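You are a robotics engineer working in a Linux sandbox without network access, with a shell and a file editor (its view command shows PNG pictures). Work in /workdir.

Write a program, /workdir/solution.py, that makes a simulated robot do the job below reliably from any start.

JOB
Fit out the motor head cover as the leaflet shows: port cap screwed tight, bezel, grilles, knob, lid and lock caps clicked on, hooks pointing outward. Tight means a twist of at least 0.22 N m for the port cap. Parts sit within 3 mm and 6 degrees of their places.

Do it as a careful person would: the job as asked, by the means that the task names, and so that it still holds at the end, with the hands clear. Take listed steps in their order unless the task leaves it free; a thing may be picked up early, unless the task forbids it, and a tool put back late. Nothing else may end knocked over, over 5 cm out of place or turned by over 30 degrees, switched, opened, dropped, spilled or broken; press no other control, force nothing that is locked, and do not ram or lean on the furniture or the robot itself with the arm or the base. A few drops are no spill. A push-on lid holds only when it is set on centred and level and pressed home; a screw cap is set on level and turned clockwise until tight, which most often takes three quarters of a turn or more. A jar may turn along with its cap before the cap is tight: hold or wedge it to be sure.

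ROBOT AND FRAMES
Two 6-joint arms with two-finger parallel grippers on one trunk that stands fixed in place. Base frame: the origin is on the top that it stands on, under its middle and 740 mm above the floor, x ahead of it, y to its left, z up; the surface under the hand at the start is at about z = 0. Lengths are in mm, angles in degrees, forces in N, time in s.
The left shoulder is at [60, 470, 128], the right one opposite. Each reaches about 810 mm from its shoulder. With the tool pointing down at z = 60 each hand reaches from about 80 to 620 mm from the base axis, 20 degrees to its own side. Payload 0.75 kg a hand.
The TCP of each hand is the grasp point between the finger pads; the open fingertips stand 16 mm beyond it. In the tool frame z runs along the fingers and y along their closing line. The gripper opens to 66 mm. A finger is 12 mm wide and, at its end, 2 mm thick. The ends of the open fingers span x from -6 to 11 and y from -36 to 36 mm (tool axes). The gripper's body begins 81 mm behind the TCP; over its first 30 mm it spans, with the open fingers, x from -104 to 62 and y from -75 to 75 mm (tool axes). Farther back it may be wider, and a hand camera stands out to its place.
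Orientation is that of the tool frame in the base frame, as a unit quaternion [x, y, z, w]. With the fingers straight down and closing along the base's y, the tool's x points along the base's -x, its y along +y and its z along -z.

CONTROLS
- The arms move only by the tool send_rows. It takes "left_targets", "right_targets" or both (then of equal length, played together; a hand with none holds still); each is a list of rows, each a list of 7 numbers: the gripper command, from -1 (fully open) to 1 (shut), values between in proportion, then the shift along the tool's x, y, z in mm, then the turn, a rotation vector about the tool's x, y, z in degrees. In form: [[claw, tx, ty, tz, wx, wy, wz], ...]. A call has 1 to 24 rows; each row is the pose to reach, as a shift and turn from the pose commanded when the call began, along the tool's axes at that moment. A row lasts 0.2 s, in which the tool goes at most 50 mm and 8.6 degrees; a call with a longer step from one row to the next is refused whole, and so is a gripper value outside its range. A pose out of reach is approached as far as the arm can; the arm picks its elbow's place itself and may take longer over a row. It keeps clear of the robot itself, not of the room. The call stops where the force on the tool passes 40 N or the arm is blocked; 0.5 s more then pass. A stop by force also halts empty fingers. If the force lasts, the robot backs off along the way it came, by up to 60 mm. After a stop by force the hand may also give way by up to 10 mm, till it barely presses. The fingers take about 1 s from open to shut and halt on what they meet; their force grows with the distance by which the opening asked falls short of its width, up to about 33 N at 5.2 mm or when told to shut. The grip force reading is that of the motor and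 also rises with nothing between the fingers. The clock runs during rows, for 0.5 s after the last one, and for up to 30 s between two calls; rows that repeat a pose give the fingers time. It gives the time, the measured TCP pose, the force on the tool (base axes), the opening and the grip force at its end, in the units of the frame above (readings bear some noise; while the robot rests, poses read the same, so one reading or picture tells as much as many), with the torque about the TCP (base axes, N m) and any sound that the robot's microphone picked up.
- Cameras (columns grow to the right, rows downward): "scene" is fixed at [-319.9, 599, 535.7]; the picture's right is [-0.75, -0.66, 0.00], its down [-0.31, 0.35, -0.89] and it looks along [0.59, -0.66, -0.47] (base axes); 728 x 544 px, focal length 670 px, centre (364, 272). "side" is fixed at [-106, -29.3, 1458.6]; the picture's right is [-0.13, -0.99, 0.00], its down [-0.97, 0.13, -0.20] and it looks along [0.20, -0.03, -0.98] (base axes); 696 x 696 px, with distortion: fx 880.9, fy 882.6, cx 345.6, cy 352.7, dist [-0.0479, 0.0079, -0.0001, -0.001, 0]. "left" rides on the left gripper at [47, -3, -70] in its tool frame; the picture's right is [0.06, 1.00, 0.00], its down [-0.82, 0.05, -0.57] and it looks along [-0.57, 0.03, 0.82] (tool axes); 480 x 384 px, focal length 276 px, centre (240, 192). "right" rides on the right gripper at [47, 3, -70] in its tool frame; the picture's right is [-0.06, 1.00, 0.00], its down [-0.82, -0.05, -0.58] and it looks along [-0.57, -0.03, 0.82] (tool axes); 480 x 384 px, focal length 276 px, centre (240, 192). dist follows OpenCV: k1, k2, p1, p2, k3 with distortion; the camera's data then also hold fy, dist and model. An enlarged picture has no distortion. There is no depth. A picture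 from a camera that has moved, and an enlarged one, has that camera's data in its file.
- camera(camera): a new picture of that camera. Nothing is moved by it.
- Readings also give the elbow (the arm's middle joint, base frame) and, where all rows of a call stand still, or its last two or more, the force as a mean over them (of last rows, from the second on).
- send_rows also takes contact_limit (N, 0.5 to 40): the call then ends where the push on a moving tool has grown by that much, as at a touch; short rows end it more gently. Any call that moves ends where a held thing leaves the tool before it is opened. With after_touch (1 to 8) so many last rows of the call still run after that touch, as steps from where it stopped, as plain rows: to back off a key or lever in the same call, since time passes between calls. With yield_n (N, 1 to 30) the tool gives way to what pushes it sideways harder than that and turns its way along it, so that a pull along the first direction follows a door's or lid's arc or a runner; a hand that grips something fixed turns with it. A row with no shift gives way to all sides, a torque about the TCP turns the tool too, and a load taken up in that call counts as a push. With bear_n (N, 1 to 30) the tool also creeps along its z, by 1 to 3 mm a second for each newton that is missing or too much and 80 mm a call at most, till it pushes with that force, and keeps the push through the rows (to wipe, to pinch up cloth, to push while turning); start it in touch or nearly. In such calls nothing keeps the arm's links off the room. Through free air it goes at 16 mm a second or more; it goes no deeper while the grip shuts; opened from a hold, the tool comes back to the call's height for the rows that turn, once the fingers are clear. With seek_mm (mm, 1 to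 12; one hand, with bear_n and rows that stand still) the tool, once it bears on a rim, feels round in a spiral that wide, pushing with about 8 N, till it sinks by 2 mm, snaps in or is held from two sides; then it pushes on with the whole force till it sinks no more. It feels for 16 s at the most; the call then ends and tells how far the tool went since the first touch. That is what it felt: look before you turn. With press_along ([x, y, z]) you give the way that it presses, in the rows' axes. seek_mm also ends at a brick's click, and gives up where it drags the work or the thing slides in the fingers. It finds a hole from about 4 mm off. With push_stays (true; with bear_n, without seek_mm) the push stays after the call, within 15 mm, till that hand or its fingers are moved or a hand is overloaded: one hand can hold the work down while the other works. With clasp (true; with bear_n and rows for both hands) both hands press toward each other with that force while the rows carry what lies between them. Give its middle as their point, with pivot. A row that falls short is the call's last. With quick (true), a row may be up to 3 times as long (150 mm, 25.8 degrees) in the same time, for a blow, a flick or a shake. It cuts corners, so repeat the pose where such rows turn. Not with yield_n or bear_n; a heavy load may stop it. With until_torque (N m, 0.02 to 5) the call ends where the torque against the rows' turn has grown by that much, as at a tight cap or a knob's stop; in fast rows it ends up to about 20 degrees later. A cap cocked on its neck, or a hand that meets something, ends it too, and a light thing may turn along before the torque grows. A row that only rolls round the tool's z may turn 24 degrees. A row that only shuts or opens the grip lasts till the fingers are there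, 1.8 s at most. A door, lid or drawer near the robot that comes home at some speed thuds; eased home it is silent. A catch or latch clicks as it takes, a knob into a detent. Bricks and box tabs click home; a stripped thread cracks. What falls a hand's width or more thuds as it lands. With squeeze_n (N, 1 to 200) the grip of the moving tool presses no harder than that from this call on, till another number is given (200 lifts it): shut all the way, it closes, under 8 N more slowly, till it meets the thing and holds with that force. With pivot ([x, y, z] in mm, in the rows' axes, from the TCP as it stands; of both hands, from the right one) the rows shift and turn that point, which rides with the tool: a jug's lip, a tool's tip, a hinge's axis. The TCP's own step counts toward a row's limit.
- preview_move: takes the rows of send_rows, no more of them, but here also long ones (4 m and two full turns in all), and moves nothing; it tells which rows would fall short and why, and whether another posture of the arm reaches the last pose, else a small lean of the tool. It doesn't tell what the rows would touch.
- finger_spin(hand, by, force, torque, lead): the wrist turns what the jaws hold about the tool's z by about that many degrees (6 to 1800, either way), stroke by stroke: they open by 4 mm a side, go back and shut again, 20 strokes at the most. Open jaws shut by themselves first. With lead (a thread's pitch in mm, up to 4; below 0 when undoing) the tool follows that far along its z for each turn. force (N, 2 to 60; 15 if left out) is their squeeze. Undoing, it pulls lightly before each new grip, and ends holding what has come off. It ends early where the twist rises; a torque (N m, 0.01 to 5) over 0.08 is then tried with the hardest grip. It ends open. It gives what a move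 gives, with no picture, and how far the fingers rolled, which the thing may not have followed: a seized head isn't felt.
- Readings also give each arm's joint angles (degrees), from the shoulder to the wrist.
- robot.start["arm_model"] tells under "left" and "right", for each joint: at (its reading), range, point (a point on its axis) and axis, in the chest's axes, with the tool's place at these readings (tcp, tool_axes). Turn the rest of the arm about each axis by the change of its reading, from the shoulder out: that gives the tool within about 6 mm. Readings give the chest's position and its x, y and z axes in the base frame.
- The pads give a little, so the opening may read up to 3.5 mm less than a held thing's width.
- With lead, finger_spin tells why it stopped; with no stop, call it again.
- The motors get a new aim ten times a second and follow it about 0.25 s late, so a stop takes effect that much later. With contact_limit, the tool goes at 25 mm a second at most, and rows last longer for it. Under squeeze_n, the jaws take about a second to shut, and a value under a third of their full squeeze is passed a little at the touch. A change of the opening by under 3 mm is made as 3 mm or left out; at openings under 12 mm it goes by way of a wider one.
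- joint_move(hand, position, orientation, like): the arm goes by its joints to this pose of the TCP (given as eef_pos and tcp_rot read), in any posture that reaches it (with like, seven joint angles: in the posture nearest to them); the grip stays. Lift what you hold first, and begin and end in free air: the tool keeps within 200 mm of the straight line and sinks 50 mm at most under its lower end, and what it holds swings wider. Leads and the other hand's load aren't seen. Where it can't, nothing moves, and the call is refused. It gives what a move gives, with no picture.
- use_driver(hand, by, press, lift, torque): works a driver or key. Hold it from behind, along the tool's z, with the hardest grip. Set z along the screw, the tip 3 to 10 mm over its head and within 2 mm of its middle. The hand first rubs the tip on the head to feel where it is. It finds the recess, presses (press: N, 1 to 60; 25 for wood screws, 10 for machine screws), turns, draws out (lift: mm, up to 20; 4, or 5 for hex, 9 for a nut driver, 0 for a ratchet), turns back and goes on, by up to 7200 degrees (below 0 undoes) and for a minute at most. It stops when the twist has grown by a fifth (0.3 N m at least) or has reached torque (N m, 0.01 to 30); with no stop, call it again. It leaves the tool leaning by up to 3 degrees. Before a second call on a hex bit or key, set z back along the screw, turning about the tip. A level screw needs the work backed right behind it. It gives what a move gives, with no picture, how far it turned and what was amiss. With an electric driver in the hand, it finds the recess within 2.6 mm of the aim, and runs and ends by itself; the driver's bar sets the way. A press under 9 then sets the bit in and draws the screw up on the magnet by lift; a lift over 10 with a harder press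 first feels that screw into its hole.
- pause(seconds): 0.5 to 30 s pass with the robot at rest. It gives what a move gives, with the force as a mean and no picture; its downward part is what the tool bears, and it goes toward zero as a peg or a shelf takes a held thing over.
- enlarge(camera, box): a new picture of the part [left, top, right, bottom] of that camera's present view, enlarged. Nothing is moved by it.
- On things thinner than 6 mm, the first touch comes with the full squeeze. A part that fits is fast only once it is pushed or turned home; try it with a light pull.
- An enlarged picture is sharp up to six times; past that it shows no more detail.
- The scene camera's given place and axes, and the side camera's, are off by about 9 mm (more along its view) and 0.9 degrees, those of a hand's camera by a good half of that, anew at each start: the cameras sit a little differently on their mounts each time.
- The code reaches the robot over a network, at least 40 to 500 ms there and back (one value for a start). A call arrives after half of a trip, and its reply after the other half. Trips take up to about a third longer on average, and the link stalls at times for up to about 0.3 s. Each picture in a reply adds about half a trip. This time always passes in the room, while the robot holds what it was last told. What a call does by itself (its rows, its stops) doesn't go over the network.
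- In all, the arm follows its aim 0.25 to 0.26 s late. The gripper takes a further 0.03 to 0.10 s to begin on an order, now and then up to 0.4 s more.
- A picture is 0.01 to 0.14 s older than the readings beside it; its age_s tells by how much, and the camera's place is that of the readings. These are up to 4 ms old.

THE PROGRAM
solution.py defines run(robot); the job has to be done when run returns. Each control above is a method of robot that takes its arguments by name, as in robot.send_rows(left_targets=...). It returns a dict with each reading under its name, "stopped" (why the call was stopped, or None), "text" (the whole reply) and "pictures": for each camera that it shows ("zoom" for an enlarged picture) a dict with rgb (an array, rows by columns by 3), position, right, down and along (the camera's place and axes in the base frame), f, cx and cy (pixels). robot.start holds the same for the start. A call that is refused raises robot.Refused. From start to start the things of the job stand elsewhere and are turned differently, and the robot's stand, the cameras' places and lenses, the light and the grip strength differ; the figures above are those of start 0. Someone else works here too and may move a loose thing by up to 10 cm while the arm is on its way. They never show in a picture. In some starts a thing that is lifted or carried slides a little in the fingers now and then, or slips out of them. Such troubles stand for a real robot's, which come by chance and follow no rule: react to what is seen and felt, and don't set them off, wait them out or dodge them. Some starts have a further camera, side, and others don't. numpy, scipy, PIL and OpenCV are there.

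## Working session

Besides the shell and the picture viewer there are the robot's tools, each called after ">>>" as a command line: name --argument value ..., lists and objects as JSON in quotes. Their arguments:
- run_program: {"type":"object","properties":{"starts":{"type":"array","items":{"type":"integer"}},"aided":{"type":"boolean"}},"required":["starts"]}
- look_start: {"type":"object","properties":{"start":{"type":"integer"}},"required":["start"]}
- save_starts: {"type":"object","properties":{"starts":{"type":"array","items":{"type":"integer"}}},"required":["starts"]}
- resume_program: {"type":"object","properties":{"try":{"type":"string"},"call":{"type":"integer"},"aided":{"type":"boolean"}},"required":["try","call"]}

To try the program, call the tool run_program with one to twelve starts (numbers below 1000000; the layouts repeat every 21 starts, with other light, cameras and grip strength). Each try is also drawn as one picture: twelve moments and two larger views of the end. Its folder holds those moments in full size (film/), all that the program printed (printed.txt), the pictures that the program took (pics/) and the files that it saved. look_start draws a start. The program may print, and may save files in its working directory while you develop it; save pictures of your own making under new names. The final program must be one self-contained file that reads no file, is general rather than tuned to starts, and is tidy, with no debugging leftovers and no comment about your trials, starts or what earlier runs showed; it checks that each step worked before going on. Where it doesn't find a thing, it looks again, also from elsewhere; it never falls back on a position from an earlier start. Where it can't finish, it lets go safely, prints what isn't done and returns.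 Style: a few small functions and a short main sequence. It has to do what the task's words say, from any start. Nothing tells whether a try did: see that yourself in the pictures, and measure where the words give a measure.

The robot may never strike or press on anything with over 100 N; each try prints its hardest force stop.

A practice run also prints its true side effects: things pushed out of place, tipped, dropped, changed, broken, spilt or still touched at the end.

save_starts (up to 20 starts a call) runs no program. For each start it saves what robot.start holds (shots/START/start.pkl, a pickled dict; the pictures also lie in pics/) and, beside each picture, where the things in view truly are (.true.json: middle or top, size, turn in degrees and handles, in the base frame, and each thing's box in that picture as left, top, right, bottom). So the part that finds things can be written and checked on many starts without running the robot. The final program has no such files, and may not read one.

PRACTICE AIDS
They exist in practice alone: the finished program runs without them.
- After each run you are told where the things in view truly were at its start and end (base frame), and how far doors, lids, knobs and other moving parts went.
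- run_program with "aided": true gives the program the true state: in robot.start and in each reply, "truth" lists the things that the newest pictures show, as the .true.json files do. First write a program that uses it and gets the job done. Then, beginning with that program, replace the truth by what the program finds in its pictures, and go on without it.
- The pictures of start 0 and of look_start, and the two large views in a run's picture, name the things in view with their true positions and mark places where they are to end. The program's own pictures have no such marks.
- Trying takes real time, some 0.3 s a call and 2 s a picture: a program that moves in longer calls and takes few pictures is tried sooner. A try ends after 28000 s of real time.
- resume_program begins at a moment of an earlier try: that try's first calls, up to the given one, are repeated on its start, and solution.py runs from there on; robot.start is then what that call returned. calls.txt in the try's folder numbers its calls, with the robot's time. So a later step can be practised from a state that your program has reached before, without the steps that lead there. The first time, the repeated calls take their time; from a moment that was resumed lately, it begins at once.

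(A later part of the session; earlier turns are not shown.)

```bash
cd /workdir && cat src/e_world.py src/f_calibrate.py src/g_find.py src/h_plan.py
```

```text
# ---------------------------------------------------------------- moving among things

@dataclass(eq=False)
class Thing:
    kind: Kind
    pose: np.ndarray
    fitted: bool = False


@functools.lru_cache
def hand_balls(opening):
    """The hand as balls (x, y, z, radius) in the tool's frame."""
    balls = [(0, y, -108, 28) for y in range(-50, 51, 25)] + [(-45, 0, -108, 28), (-78, 0, -108, 30), (50, 0, -84, 18),
                                                              (35, 0, -110, 28), (0, 0, -150, 38), (0, 0, -200, 38)]
    for z in (16, 11, 5, -2, -10, -20, -30, -45, -60, -75):
        x0, x1, y0, y1 = (np.interp(z, (-47, -30, 16), edge) for edge in
                          ((-25, -17.1, -1.2), (31, 18.7, 8.9), (5.5, 4.2, 0), (24, 19.5, 2)))
        balls += [(x, side * (y + opening / 2), z, 0)
                  for x in np.linspace(x0, x1, 4) for y in (y0, y1) for side in (1, -1)]
    return np.array(balls, float)


class World:
    """What is known of the things on the bench."""

    def __init__(self):
        self.things = []
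        self.fixtures = {'cover': (COVER_BODY, np.eye(4)), 'sockets': (COVER, np.eye(4)),
                         'leaflet': (UNSEEN_LEAFLET, np.eye(4))}

    def bodies(self, but=None):
        return [*self.fixtures.values(), *((thing.kind.shape, thing.pose) for thing in self.things if thing is not but)]

    def clearance(self, points, radii=0., but=None):
        return min((shape.distance(apply(inv(pose), points), 70.) - radii).min() for shape, pose in self.bodies(but))

    def hand_clearance(self, tool, opening, but=None):
        balls = hand_balls(round(opening))
        return self.clearance(apply(tool, balls[:, :3]), balls[:, 3], but)


def raised(pose, height):
    return shift(z=max(0., height - apply(pose, TIP)[2])) @ pose


def route(arm, world, goal, opening, load=None, grasp=None, margin=12.):
    """The lowest path, straight up, across and straight down, on which the hand and its load keep clear."""
    start, best = arm.tool, (-np.inf, [])
    for height in range(int(min(apply(start, TIP)[2], apply(goal, TIP)[2])), 330, 15):
        first, last = raised(start, height), raised(goal, height)
        across, room = arm.swing(first, last), np.inf
        for q in np.linspace(arm.joints(first), across[-1], 2 * len(across) + 1):
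            tool = arm.model.tool(q)
            room = min(room, world.hand_clearance(tool, opening, load), apply(tool, TIP)[2])
            if load:
                points = apply(tool @ inv(grasp), load.kind.shape.corners)
                room = min(room, world.clearance(points, 0, load), points[:, 2].min())
            if room < min(best[0], margin):
                break
        if room > best[0] + 1 or room >= margin:
            best = room, arm.line(start, first, 20)[:-1] + [arm.joints(first)] + across + arm.line(last, goal, 20)
        if room >= margin:
            break
    return best[1]


# ---------------------------------------------------------------- finding out where the hands truly are

def fit_mount(pictures, mount):
    """The camera's pose in the tool's frame and the doubt left in it, from pictures of the fingers."""
    motions = doubt([2.5, 3, 4.3, .4, .4, .4], mount)
    pose, moved = inv(mount), np.zeros(6)
    for reach, tries, blurs in (50, 150, (9, 1.5)), (8, 1, (2, 1)), (5, 1, (1.2, .8)):
        parts = []
        for picture in pictures:
            pixels, normals, widths, slopes = trace(picture, fingers(picture.opening), pose, (), 90)
            offsets, strengths = picture.edges_near(pixels, normals, widths, reach)
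            parts.append((slopes @ motions, offsets, strengths ** 3))
        guesses = np.random.default_rng(0).normal(size=(tries, 6)) * (np.arange(tries) > 0)[:, None]
        step, score, information = match(*map(np.vstack, zip(*parts)), guesses, moved, np.geomspace(*blurs, 14))
        pose, moved = pose @ screw(motions @ step), moved + step
    left = np.diag([2.5, 3, 4.3, .4, .4, .4]) @ np.linalg.cholesky(np.linalg.inv(information))
    return inv(pose), 1.5 * left, score


def bench_colour(picture):
    light = picture.rgb.mean(2)
    return np.median(picture.rgb[(light >= np.percentile(light, 50)) & (light <= np.percentile(light, 85))], 0)


def dark_disc(picture):
    """The middle of the dark round patch on the bench that is most like the cover, with the robot's base as the world."""
    grid = np.stack(np.meshgrid(np.arange(-100, 750, 5.), np.arange(-500, 500, 5.), [DECK - 12], indexing='ij'), -1)[:, :, 0]
    points = apply(inv(picture.pose), grid.reshape(-1, 3))
    seen = in_view(picture, points, [picture.fingers]).reshape(grid.shape[:2])
    tone = sample(picture.tone, picture.project(points).reshape(*grid.shape[:2], 2)).max(2)
    dark = np.tanh((np.percentile(tone[seen], 75) - 25 - tone) / 15) * seen
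    radius = np.hypot(*np.mgrid[-200:201:5, -200:201:5])
    votes = cv2.filter2D(dark, -1, 1. * (radius < 145) - (np.abs(radius - 180) < 20), borderType=cv2.BORDER_CONSTANT)
    votes[norm(grid[..., :2] - [320, 0], axis=2) > 260] = -np.inf
    return grid.reshape(-1, 3)[votes.argmax(), :2]


def fit_cover(picture, guesses, motions, enough=.5):
    """The best fit of the cover from a run of guesses, ending early at one that is good enough."""
    best = Fit(np.eye(4))
    for guess in guesses:
        found = fit(picture, COVER, guess, motions, [picture.fingers], 80)
        while found.score > best.score + .01:
            best, found = found, fit(picture, COVER, found.pose, motions * .7, [picture.fingers], 80)
        if best.score > enough:
            break
    return best


def polar(arm, bearing, radius, height, lean):
    """A pose of the tool by its place round the shoulder; a positive bearing leads toward the other arm."""
    return arm.model.base @ turn('z', -arm.side * bearing) @ pointing([radius, 0, height - 128], 0, lean)


def calibrate_mount(arm):
    for bearing in (5, 25, 45):
        arm.follow(arm.swing(arm.tool, polar(arm, bearing, 270, 200, -25)))
        pictures = []
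        for opening in (6, 30, 66):
            arm.grip(opening)
            pictures.append(arm.look())
        mount, mount_doubt, score = fit_mount(pictures, MOUNTS[arm.hand])
        if score > .35:
            arm.model, arm.white = Calibration(arm.shoulder, mount, mount_doubt), bench_colour(pictures[-1])
            return
    raise Trouble('the fingers cannot be made out in the hand camera')


def find_cover(arm):
    """Puts the arm's model into the cover's frame."""
    scatter = np.random.default_rng(0).normal(size=(90, 3)) * np.linspace([8, 8, 8], [30, 30, 25], 90)
    for bearing, radius in (60, 330), (48, 330), (72, 300), (60, 240):
        arm.follow(arm.swing(arm.tool, polar(arm, bearing, radius, 260, -5)))
        picture = arm.look()
        middle = inv(picture.pose) @ shift(*dark_disc(picture))
        found = fit_cover(picture, (middle @ shift(x, y) @ turn('z', yaw) for x, y, yaw in scatter),
                          doubt([8, 8, 8, 2, 2, 5], shift(z=DECK)))
        if found.score > .4:
            cover = picture.pose @ found.pose
            level = shift(*cover[:2, 3]) @ turn('z', yaw_of(cover))
            arm.model = Calibration(inv(level) @ arm.shoulder, *arm.model.first[1:])
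            arm.model.learn(picture.q, found)
            return
    raise Trouble('the cover was not found')


def sight_cover(arm, picture, blockers=()):
    """Improves the arm's model by what a picture shows of the cover, and gives the fit."""
    found = fit(picture, COVER, inv(picture.pose), arm.model.doubt(picture.q), [picture.fingers, *blockers], 120)
    if found.score > .42 and found.count > 150:
        arm.model.learn(picture.q, found)
    return found


def calibrate_joints(arm, world):
    """Looks at the cover from the postures that tell most about the joints' offsets."""
    random, views = np.random.default_rng(1), []
    for x, y, distance, heading, lean, roll in random.uniform(*np.array([[-70, -70, 170, -75, -25, -25],
                                                                         [70, 70, 280, 75, 30, 25]]), (3000, 6)):
        tool = pointing([0, 0, 0], arm.bearing(np.zeros(2)) + heading, lean, roll)
        tool = shift(*[x, y, DECK] - apply(tool @ arm.model.mount, [0, -.15 * distance, distance])) @ tool
        if len(views) < 120 and arm.reaches(tool) and apply(tool, TIP)[2] > 130 and world.hand_clearance(tool, 66) > 30:
            views.append((tool, np.linalg.solve(doubt([.2] * 3 + [.1] * 3, tool), arm.model.slopes(arm.joints(tool)))))
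    for _ in range(min(16, len(views))):
        gains = [np.linalg.slogdet(np.eye(6) + slopes @ arm.model.spread @ slopes.T)[1] for _, slopes in views]
        tool, _ = views.pop(np.argsort(gains)[-1 if len(arm.model.sights) > 1 else len(gains) // 8])
        arm.follow(route(arm, world, tool, 66, margin=25))
        sight_cover(arm, arm.look())
        if len(arm.model.sights) == 9:
            return
    raise Trouble('the cover could not be measured')


def calibrate(arm, world):
    find_cover(arm)
    for refine in (True, False):
        stand = shift(*arm.model.base[:2, 3]) @ turn('z', yaw_of(arm.model.base))
        world.fixtures[arm.hand] = ARM_BASE, stand
        world.fixtures['pole'] = POLE, stand @ shift(*-arm.shoulder[:2, 3])
        if refine:
            calibrate_joints(arm, world)


# ---------------------------------------------------------------- finding the things

def find_leaflet(pictures):
    """The pose of the leaflet's stand, from the dark drawings of the cover on it."""
    drawings = [(163, 42), (82, 42), (-19, 52), (-142, 47), (163, 219), (-79, 219), (-160, 219)]
    drawings += [(u, 131) for u in (163, 82, 0, -81, -161)]
    dark = [(u + du, v + dv) for u, v in drawings for du, dv in ((-26, 0), (26, 0), (0, -22), (0, 22))]
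    light = [(u + du, v - 30) for u, v in drawings for du in (-33, 33)] + [(u, v) for u in (-208, 208) for v in (42, 131)]
    marks = apply(turn('y', 28), [(0, u, v) for u, v in dark + light])
    signs = np.r_[-np.ones(len(dark)), np.ones(len(light))]
    best, steps = np.array([250., 0., 0.]), np.array([10., 10., 3.])
    for counts in (10, 22, 10), (3, 3, 3):
        guesses = best + steps * (np.indices(2 * np.array(counts) + 1).reshape(3, -1).T - counts)
        points = np.array([apply(shift(x, y) @ turn('z', yaw), marks) for x, y, yaw in guesses])
        votes = 0
        for picture in pictures:
            shade = np.tanh(((picture.rgb / picture.white).min(2) - .65) / .1) * ~picture.silhouette([picture.fingers], 2)
            shade = np.pad(cv2.GaussianBlur(shade, (0, 0), 2)[1:-1, 1:-1], 1).astype('f4')
            votes = votes + sample(shade, picture.project(apply(inv(picture.pose), points))) @ signs
        best, steps = guesses[np.argmax(votes)], steps / 3
    return shift(*best[:2]) @ turn('z', best[2])


def blockers_in(picture, world, but=None):
    back = inv(picture.pose)
    return [picture.fingers] + [(shape, back @ pose, 0.) for shape, pose in world.bodies(but)]


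def on_level(picture, pixels, height):
    """Where the rays through pixels meet a level plane."""
    rays = np.c_[(pixels - picture.centre) / picture.f, np.ones(len(pixels))] @ picture.pose[:3, :3].T
    return picture.pose[:3, 3] + rays * ((height - picture.pose[2, 3]) / np.minimum(rays[:, 2:], -1e-3))


def patches(picture, paint, blockers):
    """The pixels of each patch of this colour, or of edges for PLAIN, that belongs to nothing known."""
    free = ~picture.silhouette(blockers, 3)
    busy = free & (picture.paint == paint) & ((paint != PLAIN) | (norm(picture.grain, axis=2) > .45))
    busy = cv2.morphologyEx(busy.astype('u1'), cv2.MORPH_CLOSE, np.ones((5, 5)))
    for contour in cv2.findContours(busy, cv2.RETR_EXTERNAL, cv2.CHAIN_APPROX_SIMPLE)[0]:
        hull = cv2.convexHull(contour)
        if cv2.contourArea(hull) > 40:
            pixels = np.argwhere(free & cv2.dilate(cv2.fillConvexPoly(0 * busy, hull, 1), np.ones((11, 11))))[:, ::-1]
            tiles = (pixels // 120) @ [1, 9] * (len(pixels) > 12000 and paint in (PLAIN, DARK))
            yield from (pixels[tiles == tile] for tile in np.unique(tiles))


def likeness(picture, kind, pose):
    """How well the colours agree with a part at this pose in the camera's frame, from 0 to 1."""
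    mask = picture.silhouette([(kind.shape, pose)]) & ~picture.silhouette([picture.fingers])
    return min(1., (picture.paint[mask] == kind.paint).sum() / (kind.share * mask.sum() + 1))


def slide(picture, kind, pixels):
    """For each turn of a standing part, the score and pose with its middle at the best of the pixels."""
    middle = [0, 0, kind.height / 2]
    spot = on_level(picture, pixels.mean(0)[None], middle[2])[0]
    scale = picture.f / apply(inv(picture.pose), spot)[2]
    painted = (picture.paint[pixels[:, 1], pixels[:, 0]] == kind.paint).sum() / scale ** 2
    if norm(spot - picture.pose[:3, 3]) > 460 or painted < .7 * kind.share * kind.width * kind.radius:
        return
    blur = max(1., kind.radius * scale / 14)
    grain = cv2.GaussianBlur(picture.grain, (0, 0), blur) * max(1, blur / 1.5)
    pixels = pixels[((pixels - pixels[0]) % round(1.4 * blur) == 0).all(1)]
    for yaw in np.arange(0, kind.period or 1, 15 if kind.radius < 50 else 10):
        pose = inv(picture.pose) @ shift(*spot[:2]) @ turn('z', yaw)
        points, along, _ = kind.shape.outline(inv(pose)[:3, 3], kind.radius * scale / 6 / picture.f)
        across = np.cross(apply(pose, points), along @ pose[:3, :3].T)
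        angles = 2 * np.arctan2(across[:, 1], across[:, 0])
        template = picture.project(apply(pose, points)) - picture.project(apply(pose, middle))
        scores = np.tensordot(sample(grain, pixels[:, None] + template), np.c_[np.cos(angles), np.sin(angles)]) / len(angles)
        place = on_level(picture, pixels[[scores.argmax()]], middle[2])[0]
        yield scores.max(), shift(*place[:2]) @ turn('z', yaw)


def measure(picture, world, thing, slack=4., turned=3.):
    """Fits a thing near where it is thought to be; the fit's pose is in the world and its score includes the colours."""
    level = inv(thing.pose) @ shift(*thing.pose[:3, 3])
    found = fit(picture, thing.kind.shape, inv(picture.pose) @ thing.pose,
                doubt([slack, slack, .7, .2, .2, turned * (thing.kind.period > 0)], level), blockers_in(picture, world, thing))
    found.score *= likeness(picture, thing.kind, found.pose)
    found.pose = picture.pose @ found.pose
    return found


def view_of(picture, world, thing):
    """How good a picture's view of a thing is: the share of it that shows, less for a far one."""
    pose = inv(picture.pose) @ thing.pose
    shown = in_view(picture, apply(pose, thing.kind.shape.corners), blockers_in(picture, world, thing)).mean()
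    return shown * min(1., 330 / norm(pose[:3, 3]))


def find(world, kind, pictures):
    """The likeliest part of a kind, besides those known, that the pictures show, and its score."""
    guesses, best = [], (0., None)
    for picture in pictures:
        for pixels in patches(picture, kind.paint, blockers_in(picture, world)):
            for score, pose in sorted(slide(picture, kind, pixels), key=lambda guess: -guess[0])[:3]:
                guesses.append((score * likeness(picture, kind, inv(picture.pose) @ pose), pose, picture))
    tried = []
    for _, pose, picture in sorted(guesses, key=lambda guess: -guess[0]):
        if len(tried) == 6:
            break
        if any(alike(kind, pose, other, 12, 20) for other in tried) or world.clearance(apply(pose, [[0, 0, 8]])) < .3 * kind.width:
            continue
        tried.append(pose)
        thing = Thing(kind, measure(picture, world, Thing(kind, pose), 2, 6).pose)
        views = np.array([view_of(other, world, thing) for other in pictures])
        chosen = [k for k in np.argsort(-views)[:3] if views[k] > .6]
        score = sum(views[k] * measure(pictures[k], world, thing).score for k in chosen) / (views[chosen].sum() + .1)
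        if score > best[0]:
            best = score, thing
    return best


def alike(kind, pose, other, distance, angle):
    """Whether two poses of a part are the same within these bounds."""
    gap = inv(pose) @ other
    return norm(gap[:3, 3]) < distance and max(tilt_of(gap), abs(wrap(yaw_of(gap), kind.period or 1e-3))) < angle


def park(arm, world):
    arm.follow(route(arm, world, polar(arm, 5, 270, 200, -25), arm.opening, margin=25))


def look_round(arm):
    """Pictures of all of the bench on the arm's side."""
    pictures = []
    for bearing, radius in ((68, 350), (92, 310), (100, 170), (60, 170), (20, 170), (-15, 180), (-3, 370), (22, 380), (45, 380)):
        arm.follow(arm.swing(arm.tool, polar(arm, bearing, radius, 220, -15)))
        pictures.append(arm.look())
    arm.follow(arm.swing(arm.tool, pointing([40, 130 * arm.side, 230], -35 * arm.side, 5)))
    return pictures + [arm.look()]


def survey(arms, world):
    pictures = []
    for arm in arms:
        arm.reset(arm.joints(shift(z=20) @ arm.tool))
        calibrate_mount(arm)
    for arm in arms:
        calibrate(arm, world)
        arm.follow(route(arm, world, polar(arm, 66, 350, 220, -15), 66, margin=25))
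        pictures += look_round(arm)
        park(arm, world)
    world.fixtures['leaflet'] = LEAFLET, find_leaflet(pictures[9::10])
    for kind in (BEZEL, HANDLE, SEAL, RED_SWITCH, FILTER, FILTER, LOCK, LOCK, GREEN_SWITCH, HOOK, HOOK, LENS, LID,
                 CONTROLLER, GRILLE, GRILLE, KNOB, CAP, OUTLET):
        score, thing = find(world, kind, pictures)
        if score > .24:
            world.things.append(thing)


# ---------------------------------------------------------------- choosing grasps

@dataclass(eq=False)
class Seat:
    kind: Kind
    pose: np.ndarray
    depth: float        # how far above its seat the part first meets what guides it


def seat(kind, x, y, z, depth, yaw=0):
    return Seat(kind, shift(x, y, DECK + z) @ turn('z', yaw), depth)


SEATS = [seat(SEAL, 100, 0, 0, 20.3), seat(CAP, 100, 0, 9, 11.3),
         seat(FILTER, 52, 62, 0, 10.4), seat(FILTER, 52, -62, 0, 10.4),
         seat(GRILLE, 52, 62, 0, 20), seat(GRILLE, 52, -62, 0, 20),
         seat(RED_SWITCH, ROW, 63, 0, 9.4), seat(GREEN_SWITCH, ROW, 35, 0, 9.4),
         seat(LENS, ROW, 11, 0, 9.4), seat(CONTROLLER, ROW, -17, 0, 9.4), seat(OUTLET, ROW, -55, 0, 9.4),
         seat(BEZEL, ROW, 0, 0, 20), seat(KNOB, ROW, -17, 21, 11), seat(LID, ROW, -55, 21, 9),
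         seat(HANDLE, 0, 0, 0, 19.5), seat(LOCK, 0, 80, 8, 11.5), seat(LOCK, 0, -80, 8, 11.5),
         seat(HOOK, 0, 117, 0, 16.4, 180), seat(HOOK, 0, -117, 0, 16.4)]


@dataclass(eq=False)
class Plan:
    cost: float
    arm: Arm
    grasp: np.ndarray   # the tool's pose in the part's frame
    opening: float
    goal: np.ndarray


def strain(arm, tool):
    """What speaks against working at a pose: infinite where it, or the way up from it, is out of reach."""
    if not (arm.reaches(tool) and arm.reaches(shift(z=35) @ tool)):
        return np.inf
    q = arm.joints(tool)
    return abs(q[3]) / 10 + abs(q[5]) / 15 + max(0., 45 - q[2]) / 2 + max(0., 30 - q[4]) / 2


def holds(arm, world, thing, pose, lean, spares):
    """The cost, turn and opening of each way to hold a part at a pose with the tool leaning so much."""
    kind, found = thing.kind, []
    for yaw in (-90, 90) if kind.period else range(0, 360, 15):
        tool = pose @ pointing([0, 0, kind.grip + 5 * abs(np.sin(np.radians(lean)))], yaw, lean)
        cost = strain(arm, tool)
        if cost < np.inf:
            found.append((cost, yaw, tool))
    best = []
    for cost, yaw, tool in sorted(found, key=lambda way: way[0]):
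        if best and not kind.period and cost > min(best)[0]:
            break
        for spare in spares:
            opening = min(66, kind.width + spare)
            room = min(world.hand_clearance(shift(z=z) @ tool, opening, thing) for z in (0, 25))
            if room > 0:
                best.append((cost + max(0., 6 - room) ** 2 + (spares[0] - spare) / 2, yaw, opening))
            if room > 6:
                break
    return sorted(best)


def plan(arms, world, thing, start, goal):
    """The best way to take a part from one pose to another with one grasp."""
    kind, best = thing.kind, Plan(np.inf, None, None, 0, None)
    for lean, arm in itertools.product((0, 5, 10, -10, 15, 20, -20, 25, 30, 35, 40), arms):
        base = lean ** 2 / 40
        ends = base < best.cost and holds(arm, world, thing, goal, lean, [8])
        for (first, yaw, opening), (last, end, _) in itertools.product(ends and holds(arm, world, thing, start, lean, [22, 15, 9]) or [], ends or []):
            if base + first + last < best.cost and (kind.period < 360 or yaw == end):
                grasp = pointing([0, 0, kind.grip + 5 * abs(np.sin(np.radians(lean)))], yaw, lean)
                best = Plan(base + first + last, arm, grasp, opening, goal @ turn('z', end - yaw))
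    return best
```

```bash
cd /workdir && cat dev/build.py dev/hooks.py dev/lib.py dev/show.py dev/x4.py dev/bundle2.py dev/parts2.py
```

```text
import sys,glob
src=''.join(open(f).read() for f in sorted(glob.glob('/workdir/src/[a-z]_*.py')))
for f in sys.argv[1:]: src+='\n\n'+open('/workdir/dev/'+f+'.py').read()
compile(src,'solution.py','exec'); open('/workdir/solution.py','w').write(src)
import pickle,time,traceback,builtins
np.set_printoptions(precision=2,suppress=True,linewidth=220)
LOG=open('log.txt','w'); T0=time.time(); DATA={}
def print(*a): builtins.print(*a,file=LOG,flush=True)
def dump(name,x): pickle.dump(x,open(name+'.pkl','wb'))
class Spy:
    def __init__(s,robot): s.r=robot; s.n=0; s.start=robot.start; s.Refused=robot.Refused; s.truth={}; s.note(robot.start)
    def note(s,r):
        s.last=r
    def __getattr__(s,name):
        def call(**k):
            if time.time()-T0>DATA.get('limit',3600): print('WATCHDOG'); raise SystemExit
            r=getattr(s.r,name)(**k); s.n+=1; s.note(r)
            extra={k:v for k,v in r.items() if not k.startswith(('left','right','chest')) and k not in('t','text','pictures','truth','taken') and v}
            if extra and name!='preview_move': print(f'  [{s.n}] {name}',extra)
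            if name=='send_rows' and 'out of reach' in r['text']: print(f'  [{s.n}] SHORT',[l for l in r['text'].split(chr(10)) if 'reach' in l])
            return r
        return call
_look=Arm.look
def look(self,window=None):
    p=_look(self,window); p.n=self.robot.n
    d=dict(next(iter(self.robot.last['pictures'].values()))); d['rgb']=cv2.imencode('.png',d['rgb'])[1]
    dump('p%04d'%p.n,dict(data=d,hand=self.hand,q=p.q,pose=p.pose,opening=p.opening,mount=self.model.mount,truth=self.robot.last.get('truth'),tag=DATA.get('tag'),
        things=[(t.kind.name,t.pose,t.fitted) for t in DATA['world'].things] if 'world' in DATA else []))
    return p
Arm.look=look
_sight=sight_cover
def sight_cover(arm,picture,*a,**k):
    f=_sight(arm,picture,*a,**k); T=picture.pose@inv(arm.model.mount); e=to_vector(shift(*-T[:3,3])@inv(f.pose)@inv(picture.pose)@shift(*T[:3,3]))
    print(f'  [{picture.n}] cover {f.score:.2f} n={f.count}',e); return f
from util import *
exec(source())
np.set_printoptions(precision=2,suppress=True,linewidth=200)
def overlay(pic,items,k=1,text=''):
    im=cv2.resize(np.clip(255*(pic.rgb/255)**.75,0,255).astype(np.uint8),None,fx=k,fy=k,interpolation=cv2.INTER_CUBIC)
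    for j,(shape,pose,bl) in enumerate(items):
        pts,_,_=shape.outline(inv(pose)[:3,3],2/k/pic.f); sp=apply(pose,pts)
        for u in (pic.project(sp[in_view(pic,sp,bl)])+.5)*k: im[int(u[1]),int(u[0])]=[(0,255,255),(255,0,255),(255,255,0),(0,255,0)][j%4]
    cv2.putText(im,text,(3,14),0,.5,(255,0,0),2)
    return im
class Fake:
    def __init__(s,n): s.start=load(f'/workdir/shots/{n}/start.pkl')
    def camera(s,camera): return dict(pictures={camera:s.pic})
def truth(n):
    T={}
    for c in('side','scene','left','right'):
        for t in json.load(open(f'/workdir/shots/{n}/pics/000_{c}.true.json'))['things']: T[t['name'],tuple(t['centre'])]=t
    return list(T.values())
def pic(run,n):
    d=load(n if isinstance(n,str) else f'/workdir/runs/{run}/p{n:04d}.pkl'); D=dict(d['data']); D['rgb']=cv2.imdecode(D['rgb'],1); p=Picture(D); p.raw=D['rgb']
    p.__dict__.update({k:v for k,v in d.items() if k!='data'}); p.fingers=(fingers(p.opening),inv(p.mount),1.); p.n=int(n[-8:-4]) if isinstance(n,str) else n; p.run=run; return p
def pics(run,tag=None):
    return [pic(run,f) for f in sorted(glob.glob(f'/workdir/runs/{run}/p0*.pkl')+glob.glob(f'/workdir/runs/{run}/p1*.pkl')) if tag is None or load(f)['tag']==tag]
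NAMES={'red rocker switch':RED_SWITCH,'green rocker switch':GREEN_SWITCH,'pilot lens':LENS,'speed controller':CONTROLLER,'tool outlet':OUTLET,'port seal':SEAL,'cover handle':HANDLE,'exhaust filter':FILTER,'cord hook':HOOK,'switch bezel':BEZEL,'speed knob':KNOB,'outlet lid':LID,'port cap':CAP,'exhaust grille':GRILLE}
STARTS11=(0,3,6,7,10,12,13,14,16,18)
def baseframe(l,r):
    d=l[:2,3]-r[:2,3]; return shift(*(l[:2,3]+r[:2,3])/2)@turn('z',np.degrees(np.arctan2(d[1],d[0]))-90)@shift(-60)
def truthpose(t):
    T=shift(*t['centre'][:2],0)@turn('z',t['yaw']+90); return T@shift(0,9.5,0) if 'hook' in t['name'] else T
def scene(R):
    P=pics(R); M=load(f'/workdir/runs/{R}/models.pkl'); w=World()
    for h in('left','right'):
        p=[p for p in P if p.hand==h][2]; lum=p.rgb.mean(2); white=np.median(p.rgb[(lum>=np.percentile(lum,50))&(lum<=np.percentile(lum,85))],0)
        for p in P:
            if p.hand==h: p.white=white
        b=M[h]['base']; st=shift(*b[:2,3])@turn('z',yaw_of(b)); w.fixtures[h]=ARM_BASE,st; w.fixtures['pole']=POLE,st@shift(-60,470 if h=='right' else -470)
    return P,M,w,baseframe(M['left']['base'],M['right']['base'])
KN={k.name:k for k in KINDS}
def setup(s,R=None):
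    R=R or f'011_start{s}'; P,M,w,B=scene(R); w.fixtures['leaflet']=LEAFLET,find_leaflet([p for p in P if p.tag=='leaf'])
    w.things=[Thing(KN[n],T) for n,T in load(f'/workdir/runs/{R}/found.pkl')]; arms=[Arm(Fake(s),h) for h in('left','right')]
    for a in arms: a.model.__dict__.update(M[a.hand])
    return arms,w
from lib import *
# show.py run:n,n,n ...   (overlay of the things as believed before the look with -o)
ims=[]; O='-o' in sys.argv
for a in sys.argv[1:]:
    if a=='-o': continue
    R,ns=a.split(':'); R=R.replace('_','_start')
    for n in ns.split(','):
        p=pic(R,int(n)); ims.append(overlay(p,[(KN[k].shape,inv(p.pose)@T,[p.fingers]) for k,T,_ in p.things if O and (inv(p.pose)@T)[2,3]>40],1,f'{R} {n}'))
sheet(ims,min(4,len(ims)),size=(400,320))
def err(arm,goal): 
    T=arm.tool; return np.r_[apply(T,TIP)-apply(goal,TIP),to_vector(T@inv(goal))[3:]]
def creep(arm,pose,tol=.6,tries=4):
    out=[]
    for _ in range(tries):
        e=err(arm,pose)[:3]; out.append(e)
        if np.abs(e).max()<tol: break
        arm.follow([arm.joints(pose)])
    else: out.append(err(arm,pose)[:3])
    return np.array(out).round(1).tolist()
def closeup(arm,thing):
    px=np.array([240,192])+276*(lambda p:p[:,:2]/p[:,2:])(apply(inv(arm.model.camera(arm.q))@thing.pose,thing.kind.shape.corners))
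    c=(px.min(0)+px.max(0))/2; half=np.array([1.25,1])*np.clip((((px.max(0)-px.min(0))/2+25)/[1.25,1]).max(),70,192)
    if half[1]>160: return arm.look()
    c=c.clip(half,[480,384]-half); return arm.look([*(c-half),*(c+half)])
def inhand(arm,world,thing,grasp,sig):
    thing.pose=arm.tool@inv(grasp); p=closeup(arm,thing); thing.pose=arm.tool@inv(grasp)
    f=fit(p,thing.kind.shape,inv(p.pose)@thing.pose,doubt(sig,grasp@shift(*TIP)),blockers_in(p,world,thing),80)
    thing.pose=p.pose@f.pose; g=inv(thing.pose)@arm.tool
    print(f'   [{p.n}] inhand {f.score:.2f} open {arm.opening}',to_vector(shift(*-TIP)@inv(g)@grasp@shift(*TIP)),'z %.1f tilt %.1f'%(thing.pose[2,3],tilt_of(thing.pose)))
    return g
def do(arms,world,st):
    P,thing=min(((plan(arms,world,th,th.pose,st.pose),th) for th in world.things if th.kind is st.kind and not th.fitted),key=lambda x:x[0].cost)
    arm,grasp,k=P.arm,P.grasp,st.kind; print('==',k.name,arm.hand,'lean %.0f'%(180-tilt_of(grasp)),P.opening,'t',arm.reply['t'],int(time.time()-T0))
    if DATA.get('arm') not in(None,arm): park(DATA['arm'],world)
    DATA['arm']=arm; DATA['tag']='pick '+k.name
    arm.set_opening(P.opening); over=shift(z=k.height-k.grip+8)
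    arm.follow(route(arm,world,shift(z=30)@over@thing.pose@grasp,P.opening))
    for stage in range(2):
        p=arm.look(); f=measure(p,world,thing,5 if stage==0 else 2); print(f'   [{p.n}] seen {f.score:.2f}',to_vector(inv(thing.pose)@f.pose))
        if f.score<.25:
            world.things.remove(thing); T=arm.tool; arm.set_opening(66); arm.follow(arm.line(T,shift(z=120)@T,30)); sc,thing=find(world,k,[arm.look()]); print('   refound',sc); world.things.append(thing); return do(arms,world,st)
        thing.pose=shift(*f.pose[:3,3])@turn('z',yaw_of(f.pose))
        if stage==0:
            arm.follow(arm.line(arm.tool,over@thing.pose@grasp)); arm.settle(over@thing.pose@grasp); print('   over',err(arm,over@thing.pose@grasp))
    G=thing.pose@grasp; arm.follow(arm.line(arm.tool,over@G)+arm.line(over@G,G,5)); print('   down',creep(arm,G,1.))
    arm.grip(0,squeeze_n=8 if k is SEAL else 200); print('   shut',err(arm,G))
    DATA['tag']='hand '+k.name
    grasp=inhand(arm,world,thing,grasp,[1.5,.7,1.5,1,1,1.5])
    arm.follow(arm.line(arm.tool,shift(z=30)@arm.tool)); grasp=inhand(arm,world,thing,grasp,[1.5,.7,1.5,1,3,1.5])
    H=shift(z=st.depth+8)@P.goal
    arm.follow(route(arm,world,shift(z=6)@H@grasp,arm.opening,thing,grasp)); grasp=inhand(arm,world,thing,grasp,[1.5,.7,1.5,1,3,1.5])
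    part=lambda: to_vector(inv(P.goal)@arm.tool@inv(grasp))
    for attempt in range(5):
        arm.follow(arm.line(arm.tool,H@grasp))
        for _ in range(3):
            arm.settle(H@grasp); e=part()
            if norm(e[:2])<.6: break
        low=shift(z=st.depth-5)@P.goal
        arm.follow(arm.line(shift(z=e[2])@P.goal@grasp,low@grasp,2.5)); e1=part()
        a=arm.pushing(low@grasp,np.array([0,0,-2.]),low[:3,3]); arm.send([a,a]); e2=part()
        print('   try',e[:3],e1[:3],e2)
        if e2[2]<st.depth-3: break
    for F in (6,25) if k is not CAP else (6,):
        at=shift(z=part()[2])@P.goal; a=arm.pushing(at@grasp,np.array([0,0,-F]),at[:3,3]); arm.send(list(np.linspace(arm.aim,a,5)[1:])+[a]); print('   push',F,part(),arm.reply[arm.hand+'_ft_force'])
    T=arm.tool; q=arm.q; arm.send(list(np.linspace(arm.aim,q-sag(q),4)[1:])); grasp=inhand(arm,world,thing,grasp,[1.5,.7,3,1,3,1.5]); print('   relaxed',part())
    if k is CAP:
        r=arm.robot.finger_spin(hand=arm.hand,by=720,torque=.35,lead=3); arm.read(r); print('   spin',r['text'][:500],part()); arm.aim=arm.q
    arm.grip(min(66,k.width+8)); thing.pose,thing.fitted=P.goal,True
    T=arm.tool; arm.follow(arm.line(T,shift(z=k.height-k.grip+30)@T,6)); DATA['tag']='seat '+k.name; arm.grip(66)
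    if k is CAP: arm.reset(arm.q)
    for zoom in 0,1:
        p=closeup(arm,thing) if zoom else arm.look(); f=fit(p,k.shape,inv(p.pose)@thing.pose,doubt([.5,.5,5,1,1,1]),blockers_in(p,world,thing),80)
        print(f'   [{p.n}] seated {f.score:.2f}',to_vector(inv(P.goal)@p.pose@f.pose),[(t['foot_top_z'],t['tilt']) for t in arm.robot.last.get('truth') or [] if NAME[k.name] in t['name'] and zoom])
NAME={k.name:k.name.split()[0] for k in KINDS}; NAME['port cap']='port cap'; NAME['outlet']='tool outlet'
def run(robot):
    robot=Spy(robot); DATA['world']=world=World(); arms=[Arm(robot,h) for h in('left','right')]
    DATA['tag']='survey'; survey(arms,world); print('found',len(world.things))
    dump('models',{a.hand:a.model.__dict__ for a in arms})
    for st in SEATS:
        try: do(arms,world,st)
        except Exception:
            print(traceback.format_exc()[-400:]); a=DATA['arm']
            try: a.grip(66); a.reset(a.joints(shift(z=60)@a.tool))
            except Exception: print(traceback.format_exc()[-200:]); break
    park(DATA['arm'],world); print(time.time()-T0)
from lib import *
def nearest_disp(shape,pts,along,widths):
    a,b=shape.edges[:,:3],shape.edges[:,3:6]; d=b-a; L=norm(d,axis=1); u=d/L[:,None]
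    t=np.clip(pts@u.T-(a*u).sum(1),-.05,L+.05); c=a[None]+t[...,None]*u[None]-pts[:,None]
    cost=norm(c,axis=2)+3*(1-np.abs(along@u.T))+np.abs(widths[:,None]-shape.edges[:,13]); k=cost.argmin(1)
    return c[np.arange(len(pts)),k]
def samples(pic,shape,pose,blockers,most=700):
    pts,al,w=shape.outline(inv(pose)[:3,3],2.5/pic.f); s=np.nonzero(in_view(pic,apply(pose,pts),blockers))[0]; s=s[::len(s)//most+1]
    pts,al,w=pts[s],al[s],w[s]; sp=apply(pose,pts); ac=np.cross(sp,al@pose[:3,:3].T); ac/=norm(ac[:,:2],axis=1)[:,None]
    pull=ac@pose[:3,:3]*(pic.f/sp[:,2:]); return pts,al,w,pic.project(sp),ac[:,:2],pull,np.c_[pull,np.radians(np.cross(pts,pull))]
def bundle(build,P,free,views,blurs=(2,1.5,1.2,1,.8,.8,.8),sig=2.):
    """views: dict(pic,pose,motions,blockers,arg,group)"""
    P=dict(P); P0=dict(P); groups=sorted({v.get('group',i) for i,v in enumerate(views)},key=str); n=len(free); Z={g:None for g in groups}
    for blur in blurs:
        cache={}; N=n+6*len(groups); H=np.zeros((N,N)); g=np.zeros(N)
        for i,v in enumerate(views):
            arg=v.get('arg')
            if arg not in cache: cache[arg]=[build(P,arg)]+[build({**P,k:P[k]+.02},arg) for k in free]
            S=cache[arg]; pts,al,w,px,nn,pull,J=samples(v['pic'],S[0],v['pose'],v.get('blockers',()),v.get('most',500))
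            if len(pts)<10: continue
            b=blur*v.get('scale',1)
            off,st=v['pic'].edges_near(px,nn,w*norm(pull,axis=1),int(3*b)+3)
            be=st*np.exp(-.5*(off/b)**2); tot=be.sum(1)+1e-9; r=(be*off).sum(1)/tot; wt=tot/(tot+.25)/b**2; v['score']=be.max(1).mean(); v['rms']=np.sqrt((wt*r*r).sum()/wt.sum())
            Jp=np.array([(np.clip(nearest_disp(s,pts,al,w)/.02,-3,3)*pull).sum(1) for s in S[1:]]).reshape(n,len(pts)).T
            k=groups.index(v.get('group',i)); A=np.c_[Jp,J@v['motions']]; ix=np.r_[np.arange(n),n+6*k+np.arange(6)]
            H[np.ix_(ix,ix)]+=(A.T*wt)@A; g[ix]+=(A.T*wt)@r
        z=np.concatenate([[(P[k]-P0[k])/sig**2 for k in free]]+[np.zeros(6) if Z[q] is None else Z[q] for q in groups])
        H+=np.diag([1/sig**2]*n+[1]*(N-n)); d=np.linalg.solve(H,g-z)
        for j,k in enumerate(free): P[k]+=d[j]
        for k,q in enumerate(groups): Z[q]=d[n+6*k:n+6*k+6]+(0 if Z[q] is None else Z[q])
        for i,v in enumerate(views): k=groups.index(v.get('group',i)); v['pose']=v['pose']@screw(v['motions']@d[n+6*k:n+6*k+6])
    sd=np.sqrt(np.diag(np.linalg.inv(H)))[:n]
    print(', '.join(f'{k}={P[k]:.2f}({s:.2f})' for k,s in zip(free,sd)),'| score %.2f rms %.2f'%(np.mean([v.get('score',0) for v in views]),np.mean([v.get('rms',0) for v in views])))
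    return P
from bundle2 import *
def switch(P,a=None):
    S=Shape().solid(box(28,20,0,P['h'],P['b']))
    for s in(1,-1): S.solid(apply(shift(s*P['rx'],0,P['rz'])@turn('y',-s*P['ra']),box(P['rl'],P['rw'],-P['rh'],0,P['rb'])))
    return S
def lens(P,a=None): return Shape().solid(lathe((6,0),(6,P['h1']),(P['r2'],P['h2']),(P['r3'],P['h3']),(.05,24)))
def ctl(P,a=None): return Shape().solid(box(28,26,0,P['h'],P['b'])).solid(peg(P['r1'],P['h'],P['h1'],P['b1'],n=20)).solid(peg(P['r2'],P['h1'],P['h2'],P['b2'],n=20))
def outlet(P,a=None): return Shape().solid(box(36,36,0,P['h'],P['b'])).solid(peg(P['r'],P['h'],P['h2'],P['b2'])).line(circle(P['hr'],P['h2'],0,P['hy'],12)).line(circle(P['hr'],P['h2'],0,-P['hy'],12))
def cap(P,a=None): return Shape().solid(lathe((P['r'],0),(P['r'],P['h']-P['b']),(P['r']-P['b2'],P['h'])))
def flu(P,a=None): return fluted(P['r'],P['h'],P['b'],P['d'])
def seal(P,a=None): return Shape().solid(lathe((P['r'],0),(P['r'],P['h']))).hole(circle(P['ri'],P['h']),12).line(circle(P['ri']-.15,0))
def filt(P,a=None): return Shape().solid(box(P['dx'],P['dy'],0,P['h'],P['b'])).line(rect(P['ix'],P['iy'],P['h']))
def hook(P,a=None): return Shape().solid(box(22,P['w'],0,P['h'],P['b'])).solid(box(P['ax'],P['l']-P['y0'],P['z0'],P['h2'],P['b2'],0,-(P['l']+P['y0'])/2))
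def grille(P,a=None):
    S=Shape().solid(box(P['dx'],P['dy'],0,P['h'],P['b']))
    for k in(-1.5,-.5,.5,1.5): S.line(rect(P['sw'],P['iy'],P['hs'],k*P['pitch']))
    for s in(1,-1): S.add_edges(np.array([[s*P['ix']/2,-P['iy']/2,P['h']]]),np.array([[s*P['ix']/2,P['iy']/2,P['h']]]),S.UP,S.UP)
    return S.hole(rect(47,63,P['h']),3,False)
def bezel(P,a=None):
    S=Shape().solid(box(P['dx'],P['dy'],0,P['h'],P['b'],0,P['o'])); h=P['h']
    for y in(63,35): S.hole(rect(P['sx'],P['sy'],h,0,y),25)
    return S.hole(circle(P['r1'],h,0,11,20),25).hole(circle(P['r2'],h,0,-17,20),25).hole(circle(P['r3'],h,0,-55),25)
def handle(P,a=None):
    S=Shape().solid(box(P['bx'],P['by'],P['z0'],P['h'],P['b']))
    for s in(1,-1):
        S.solid(box(P['ux'],P['uy'],2,P['z0']+4,P['b2'],0,s*P['uc'])).solid(box(P['fx'],P['fy'],0,P['fh'],.3,0,s*(P['e']-P['fy']/2))).hole(circle(P['r'],P['fh'],0,s*80,20),12)
    return S
M={'switch':(switch,dict(h=20,b=1,rx=5,rz=26,ra=10,rl=11.2,rw=14.8,rb=1,rh=6),[],0),
'lens':(lens,dict(h1=20.5,r2=4.8,h2=22.6,r3=3,h3=23.6),[],0),'controller':(ctl,dict(h=16,b=1.1,r1=5,h1=21,r2=3,h2=32,b1=.6,b2=.6),[],0),
'outlet':(outlet,dict(h=16,b=1.2,r=16,h2=30,b2=1.2,hr=2.5,hy=9.5),[],0),'seal':(seal,dict(r=23,h=9,ri=17.3),['r'],None),
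'filter':(filt,dict(dx=39.2,dy=55.2,h=20,b=.8,ix=33.5,iy=49.5),['dx'],None),'hook':(hook,dict(w=14,h=42,b=1.2,ax=22,l=26,y0=4,z0=35,h2=41.95,b2=1.5),['h'],0),
'knob':(flu,dict(r=13,h=16,b=1.5,d=.9),['r'],22),'lid':(cap,dict(r=19.4,h=14,b=1.5,b2=1.5),['r'],21),'port cap':(flu,dict(r=22,h=22,b=1.5,d=1),['r'],None),
'grille':(grille,dict(dx=50,dy=66,h=24,b=.4,sw=7.3,pitch=10.5,ix=45.5,iy=61.5,hs=23.8),['dx'],None),'lock cap':(cap,dict(r=10,h=16,b=1.5,b2=1.5),['r'],8),
'bezel':(bezel,dict(dx=50,dy=162,h=21,b=.4,o=0,sx=28.8,sy=20.8,r1=6.4,r2=5.4,r3=16.4),[],0),
'handle':(handle,dict(bx=23.6,by=131.6,z0=42.3,h=60,b=3.6,ux=20,uy=14,uc=58.6,b2=1.5,fx=24,fy=28,fh=8,r=5.2,e=93),[],0)}
if __name__=='__main__':
  ALL=[p for R in('012_start6','012_start12') for p in pics(R) if p.tag!='survey']; ims=[]
  for k in sys.argv[2:]:
    b,P,fixed,z=M[k]; S=b(P); views=[]; last=None; n=0
    for p in ALL:
        n=n+1 if p.tag==last else 0; last=p.tag
        if not p.tag.endswith(k): continue
        if k=='seal' and p.tag[:4]!='pick' or p.tag[:4]=='hand' and n>2: continue
        W=min((T for nm,T,_ in p.things if nm==p.tag[5:]),key=lambda T:norm(T[:2,3]-(p.pose@inv(p.mount))[:2,3])).copy()
        bl=[p.fingers]+[(KN[nm].shape,inv(p.pose)@T,.5) for nm,T,ft in p.things if ft and nm!=p.tag[5:] and nm in('handle',)]+[(COVER,inv(p.pose),0)]
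        yw=5 if b is flu else 1
        if p.tag[:4]=='seat':
            if z is None or p.run!='012_start6' and k not in('switch','lens','outlet'): continue
            W[2,3]=55+z; mo=doubt([.5,.5,.3,.15,.15,yw])
        elif p.tag[:4]=='pick' or n==0: W=shift(*W[:2,3],-.7)@turn('z',yaw_of(W)); t=.15 if p.tag[:4]=='pick' else .5; mo=doubt([2,2,.8,t,t,yw+1])
        else: W=p.pose@prev; mo=doubt([1.5,1.5,1.5,1,1,1])
        f=fit(p,S,inv(p.pose)@W,mo,bl,150); prev=f.pose
        if f.count>40: views.append(dict(pic=p,pose=f.pose,motions=mo,blockers=bl,W=W,scale=max(1,p.f/500),most=300))
    print(k,len(views),end=' '); P=bundle(b,P,[x for x in P if x not in fixed],views,blurs=(3,2.5,2,2,1.5,1.5,1,1,.8,.8))
    print('    z',*['%s%.1f'%(v['pic'].tag[0],(v['pic'].pose@v['pose'])[2,3]-v['W'][2,3]) for v in views][:9])
    v=[v for v in views if v['pic'].tag[:4]=='hand' or k=='seal'][0]; ims.append(overlay(v['pic'],[(b(P),v['pose'],v['blockers'])],1))
  sheet(ims,4,sys.argv[1])
```

```bash
cd /workdir/dev && sed -i "s/        if not p.tag.endswith(k): continue/        if not p.tag.endswith(k) or not any(nm==p.tag[5:] for nm,_,_ in p.things): continue/" parts2.py && timeout 550 python3 parts2.py /tmp/m2.png 'port cap' grille 'lock cap' bezel handle 2>&1 | tail -20
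```

```text
port cap 11 h=22.04(0.08), b=1.47(0.01), d=1.04(0.02) | score 0.48 rms 0.43
    z p0.2 p-0.2 h-0.5 h-0.1 h0.1 p0.3 p1.2 p0.4 h-0.1
grille 20 dy=65.83(0.05), h=24.24(0.08), b=0.03(0.01), sw=7.61(0.01), pitch=10.93(0.01), ix=45.62(0.03), iy=64.65(0.06), hs=24.76(0.08) | score 0.60 rms 0.49
    z p-0.8 p-1.3 h-0.9 h-3.6 h-1.0 p-1.1 p-1.5 h-1.5 h-3.9
lock cap 24 h=17.92(0.06), b=1.80(0.02), b2=1.42(0.01) | score 0.63 rms 0.52
    z p-0.3 p-0.9 h0.0 h-2.2 h-2.4 s0.1 s0.2 p-0.2 p0.3
bezel 12 dx=49.60(0.06), dy=160.24(1.06), h=21.32(0.17), b=0.00(0.10), o=-0.42(0.44), sx=28.13(0.05), sy=21.51(0.09), r1=6.07(0.02), r2=5.61(0.04), r3=16.42(0.03) | score 0.80 rms 0.31
    z p1.5 p1.4 h1.2 h-0.7 h0.1 s2.1 s2.1 p2.1 p1.7
handle 12 bx=24.00(0.17), by=132.24(1.59), z0=42.30(2.00), h=59.91(0.64), b=3.91(0.03), ux=20.00(2.00), uy=14.00(2.00), uc=58.60(2.00), b2=1.50(2.00), fx=24.00(2.00), fy=28.00(2.00), fh=8.00(2.00), r=5.20(2.00), e=93.00(2.00) | score 0.73 rms 0.31
    z p-0.3 p0.2 h0.6 h-0.1 h0.1 s0.9 s0.9 p0.2 p0.4
```

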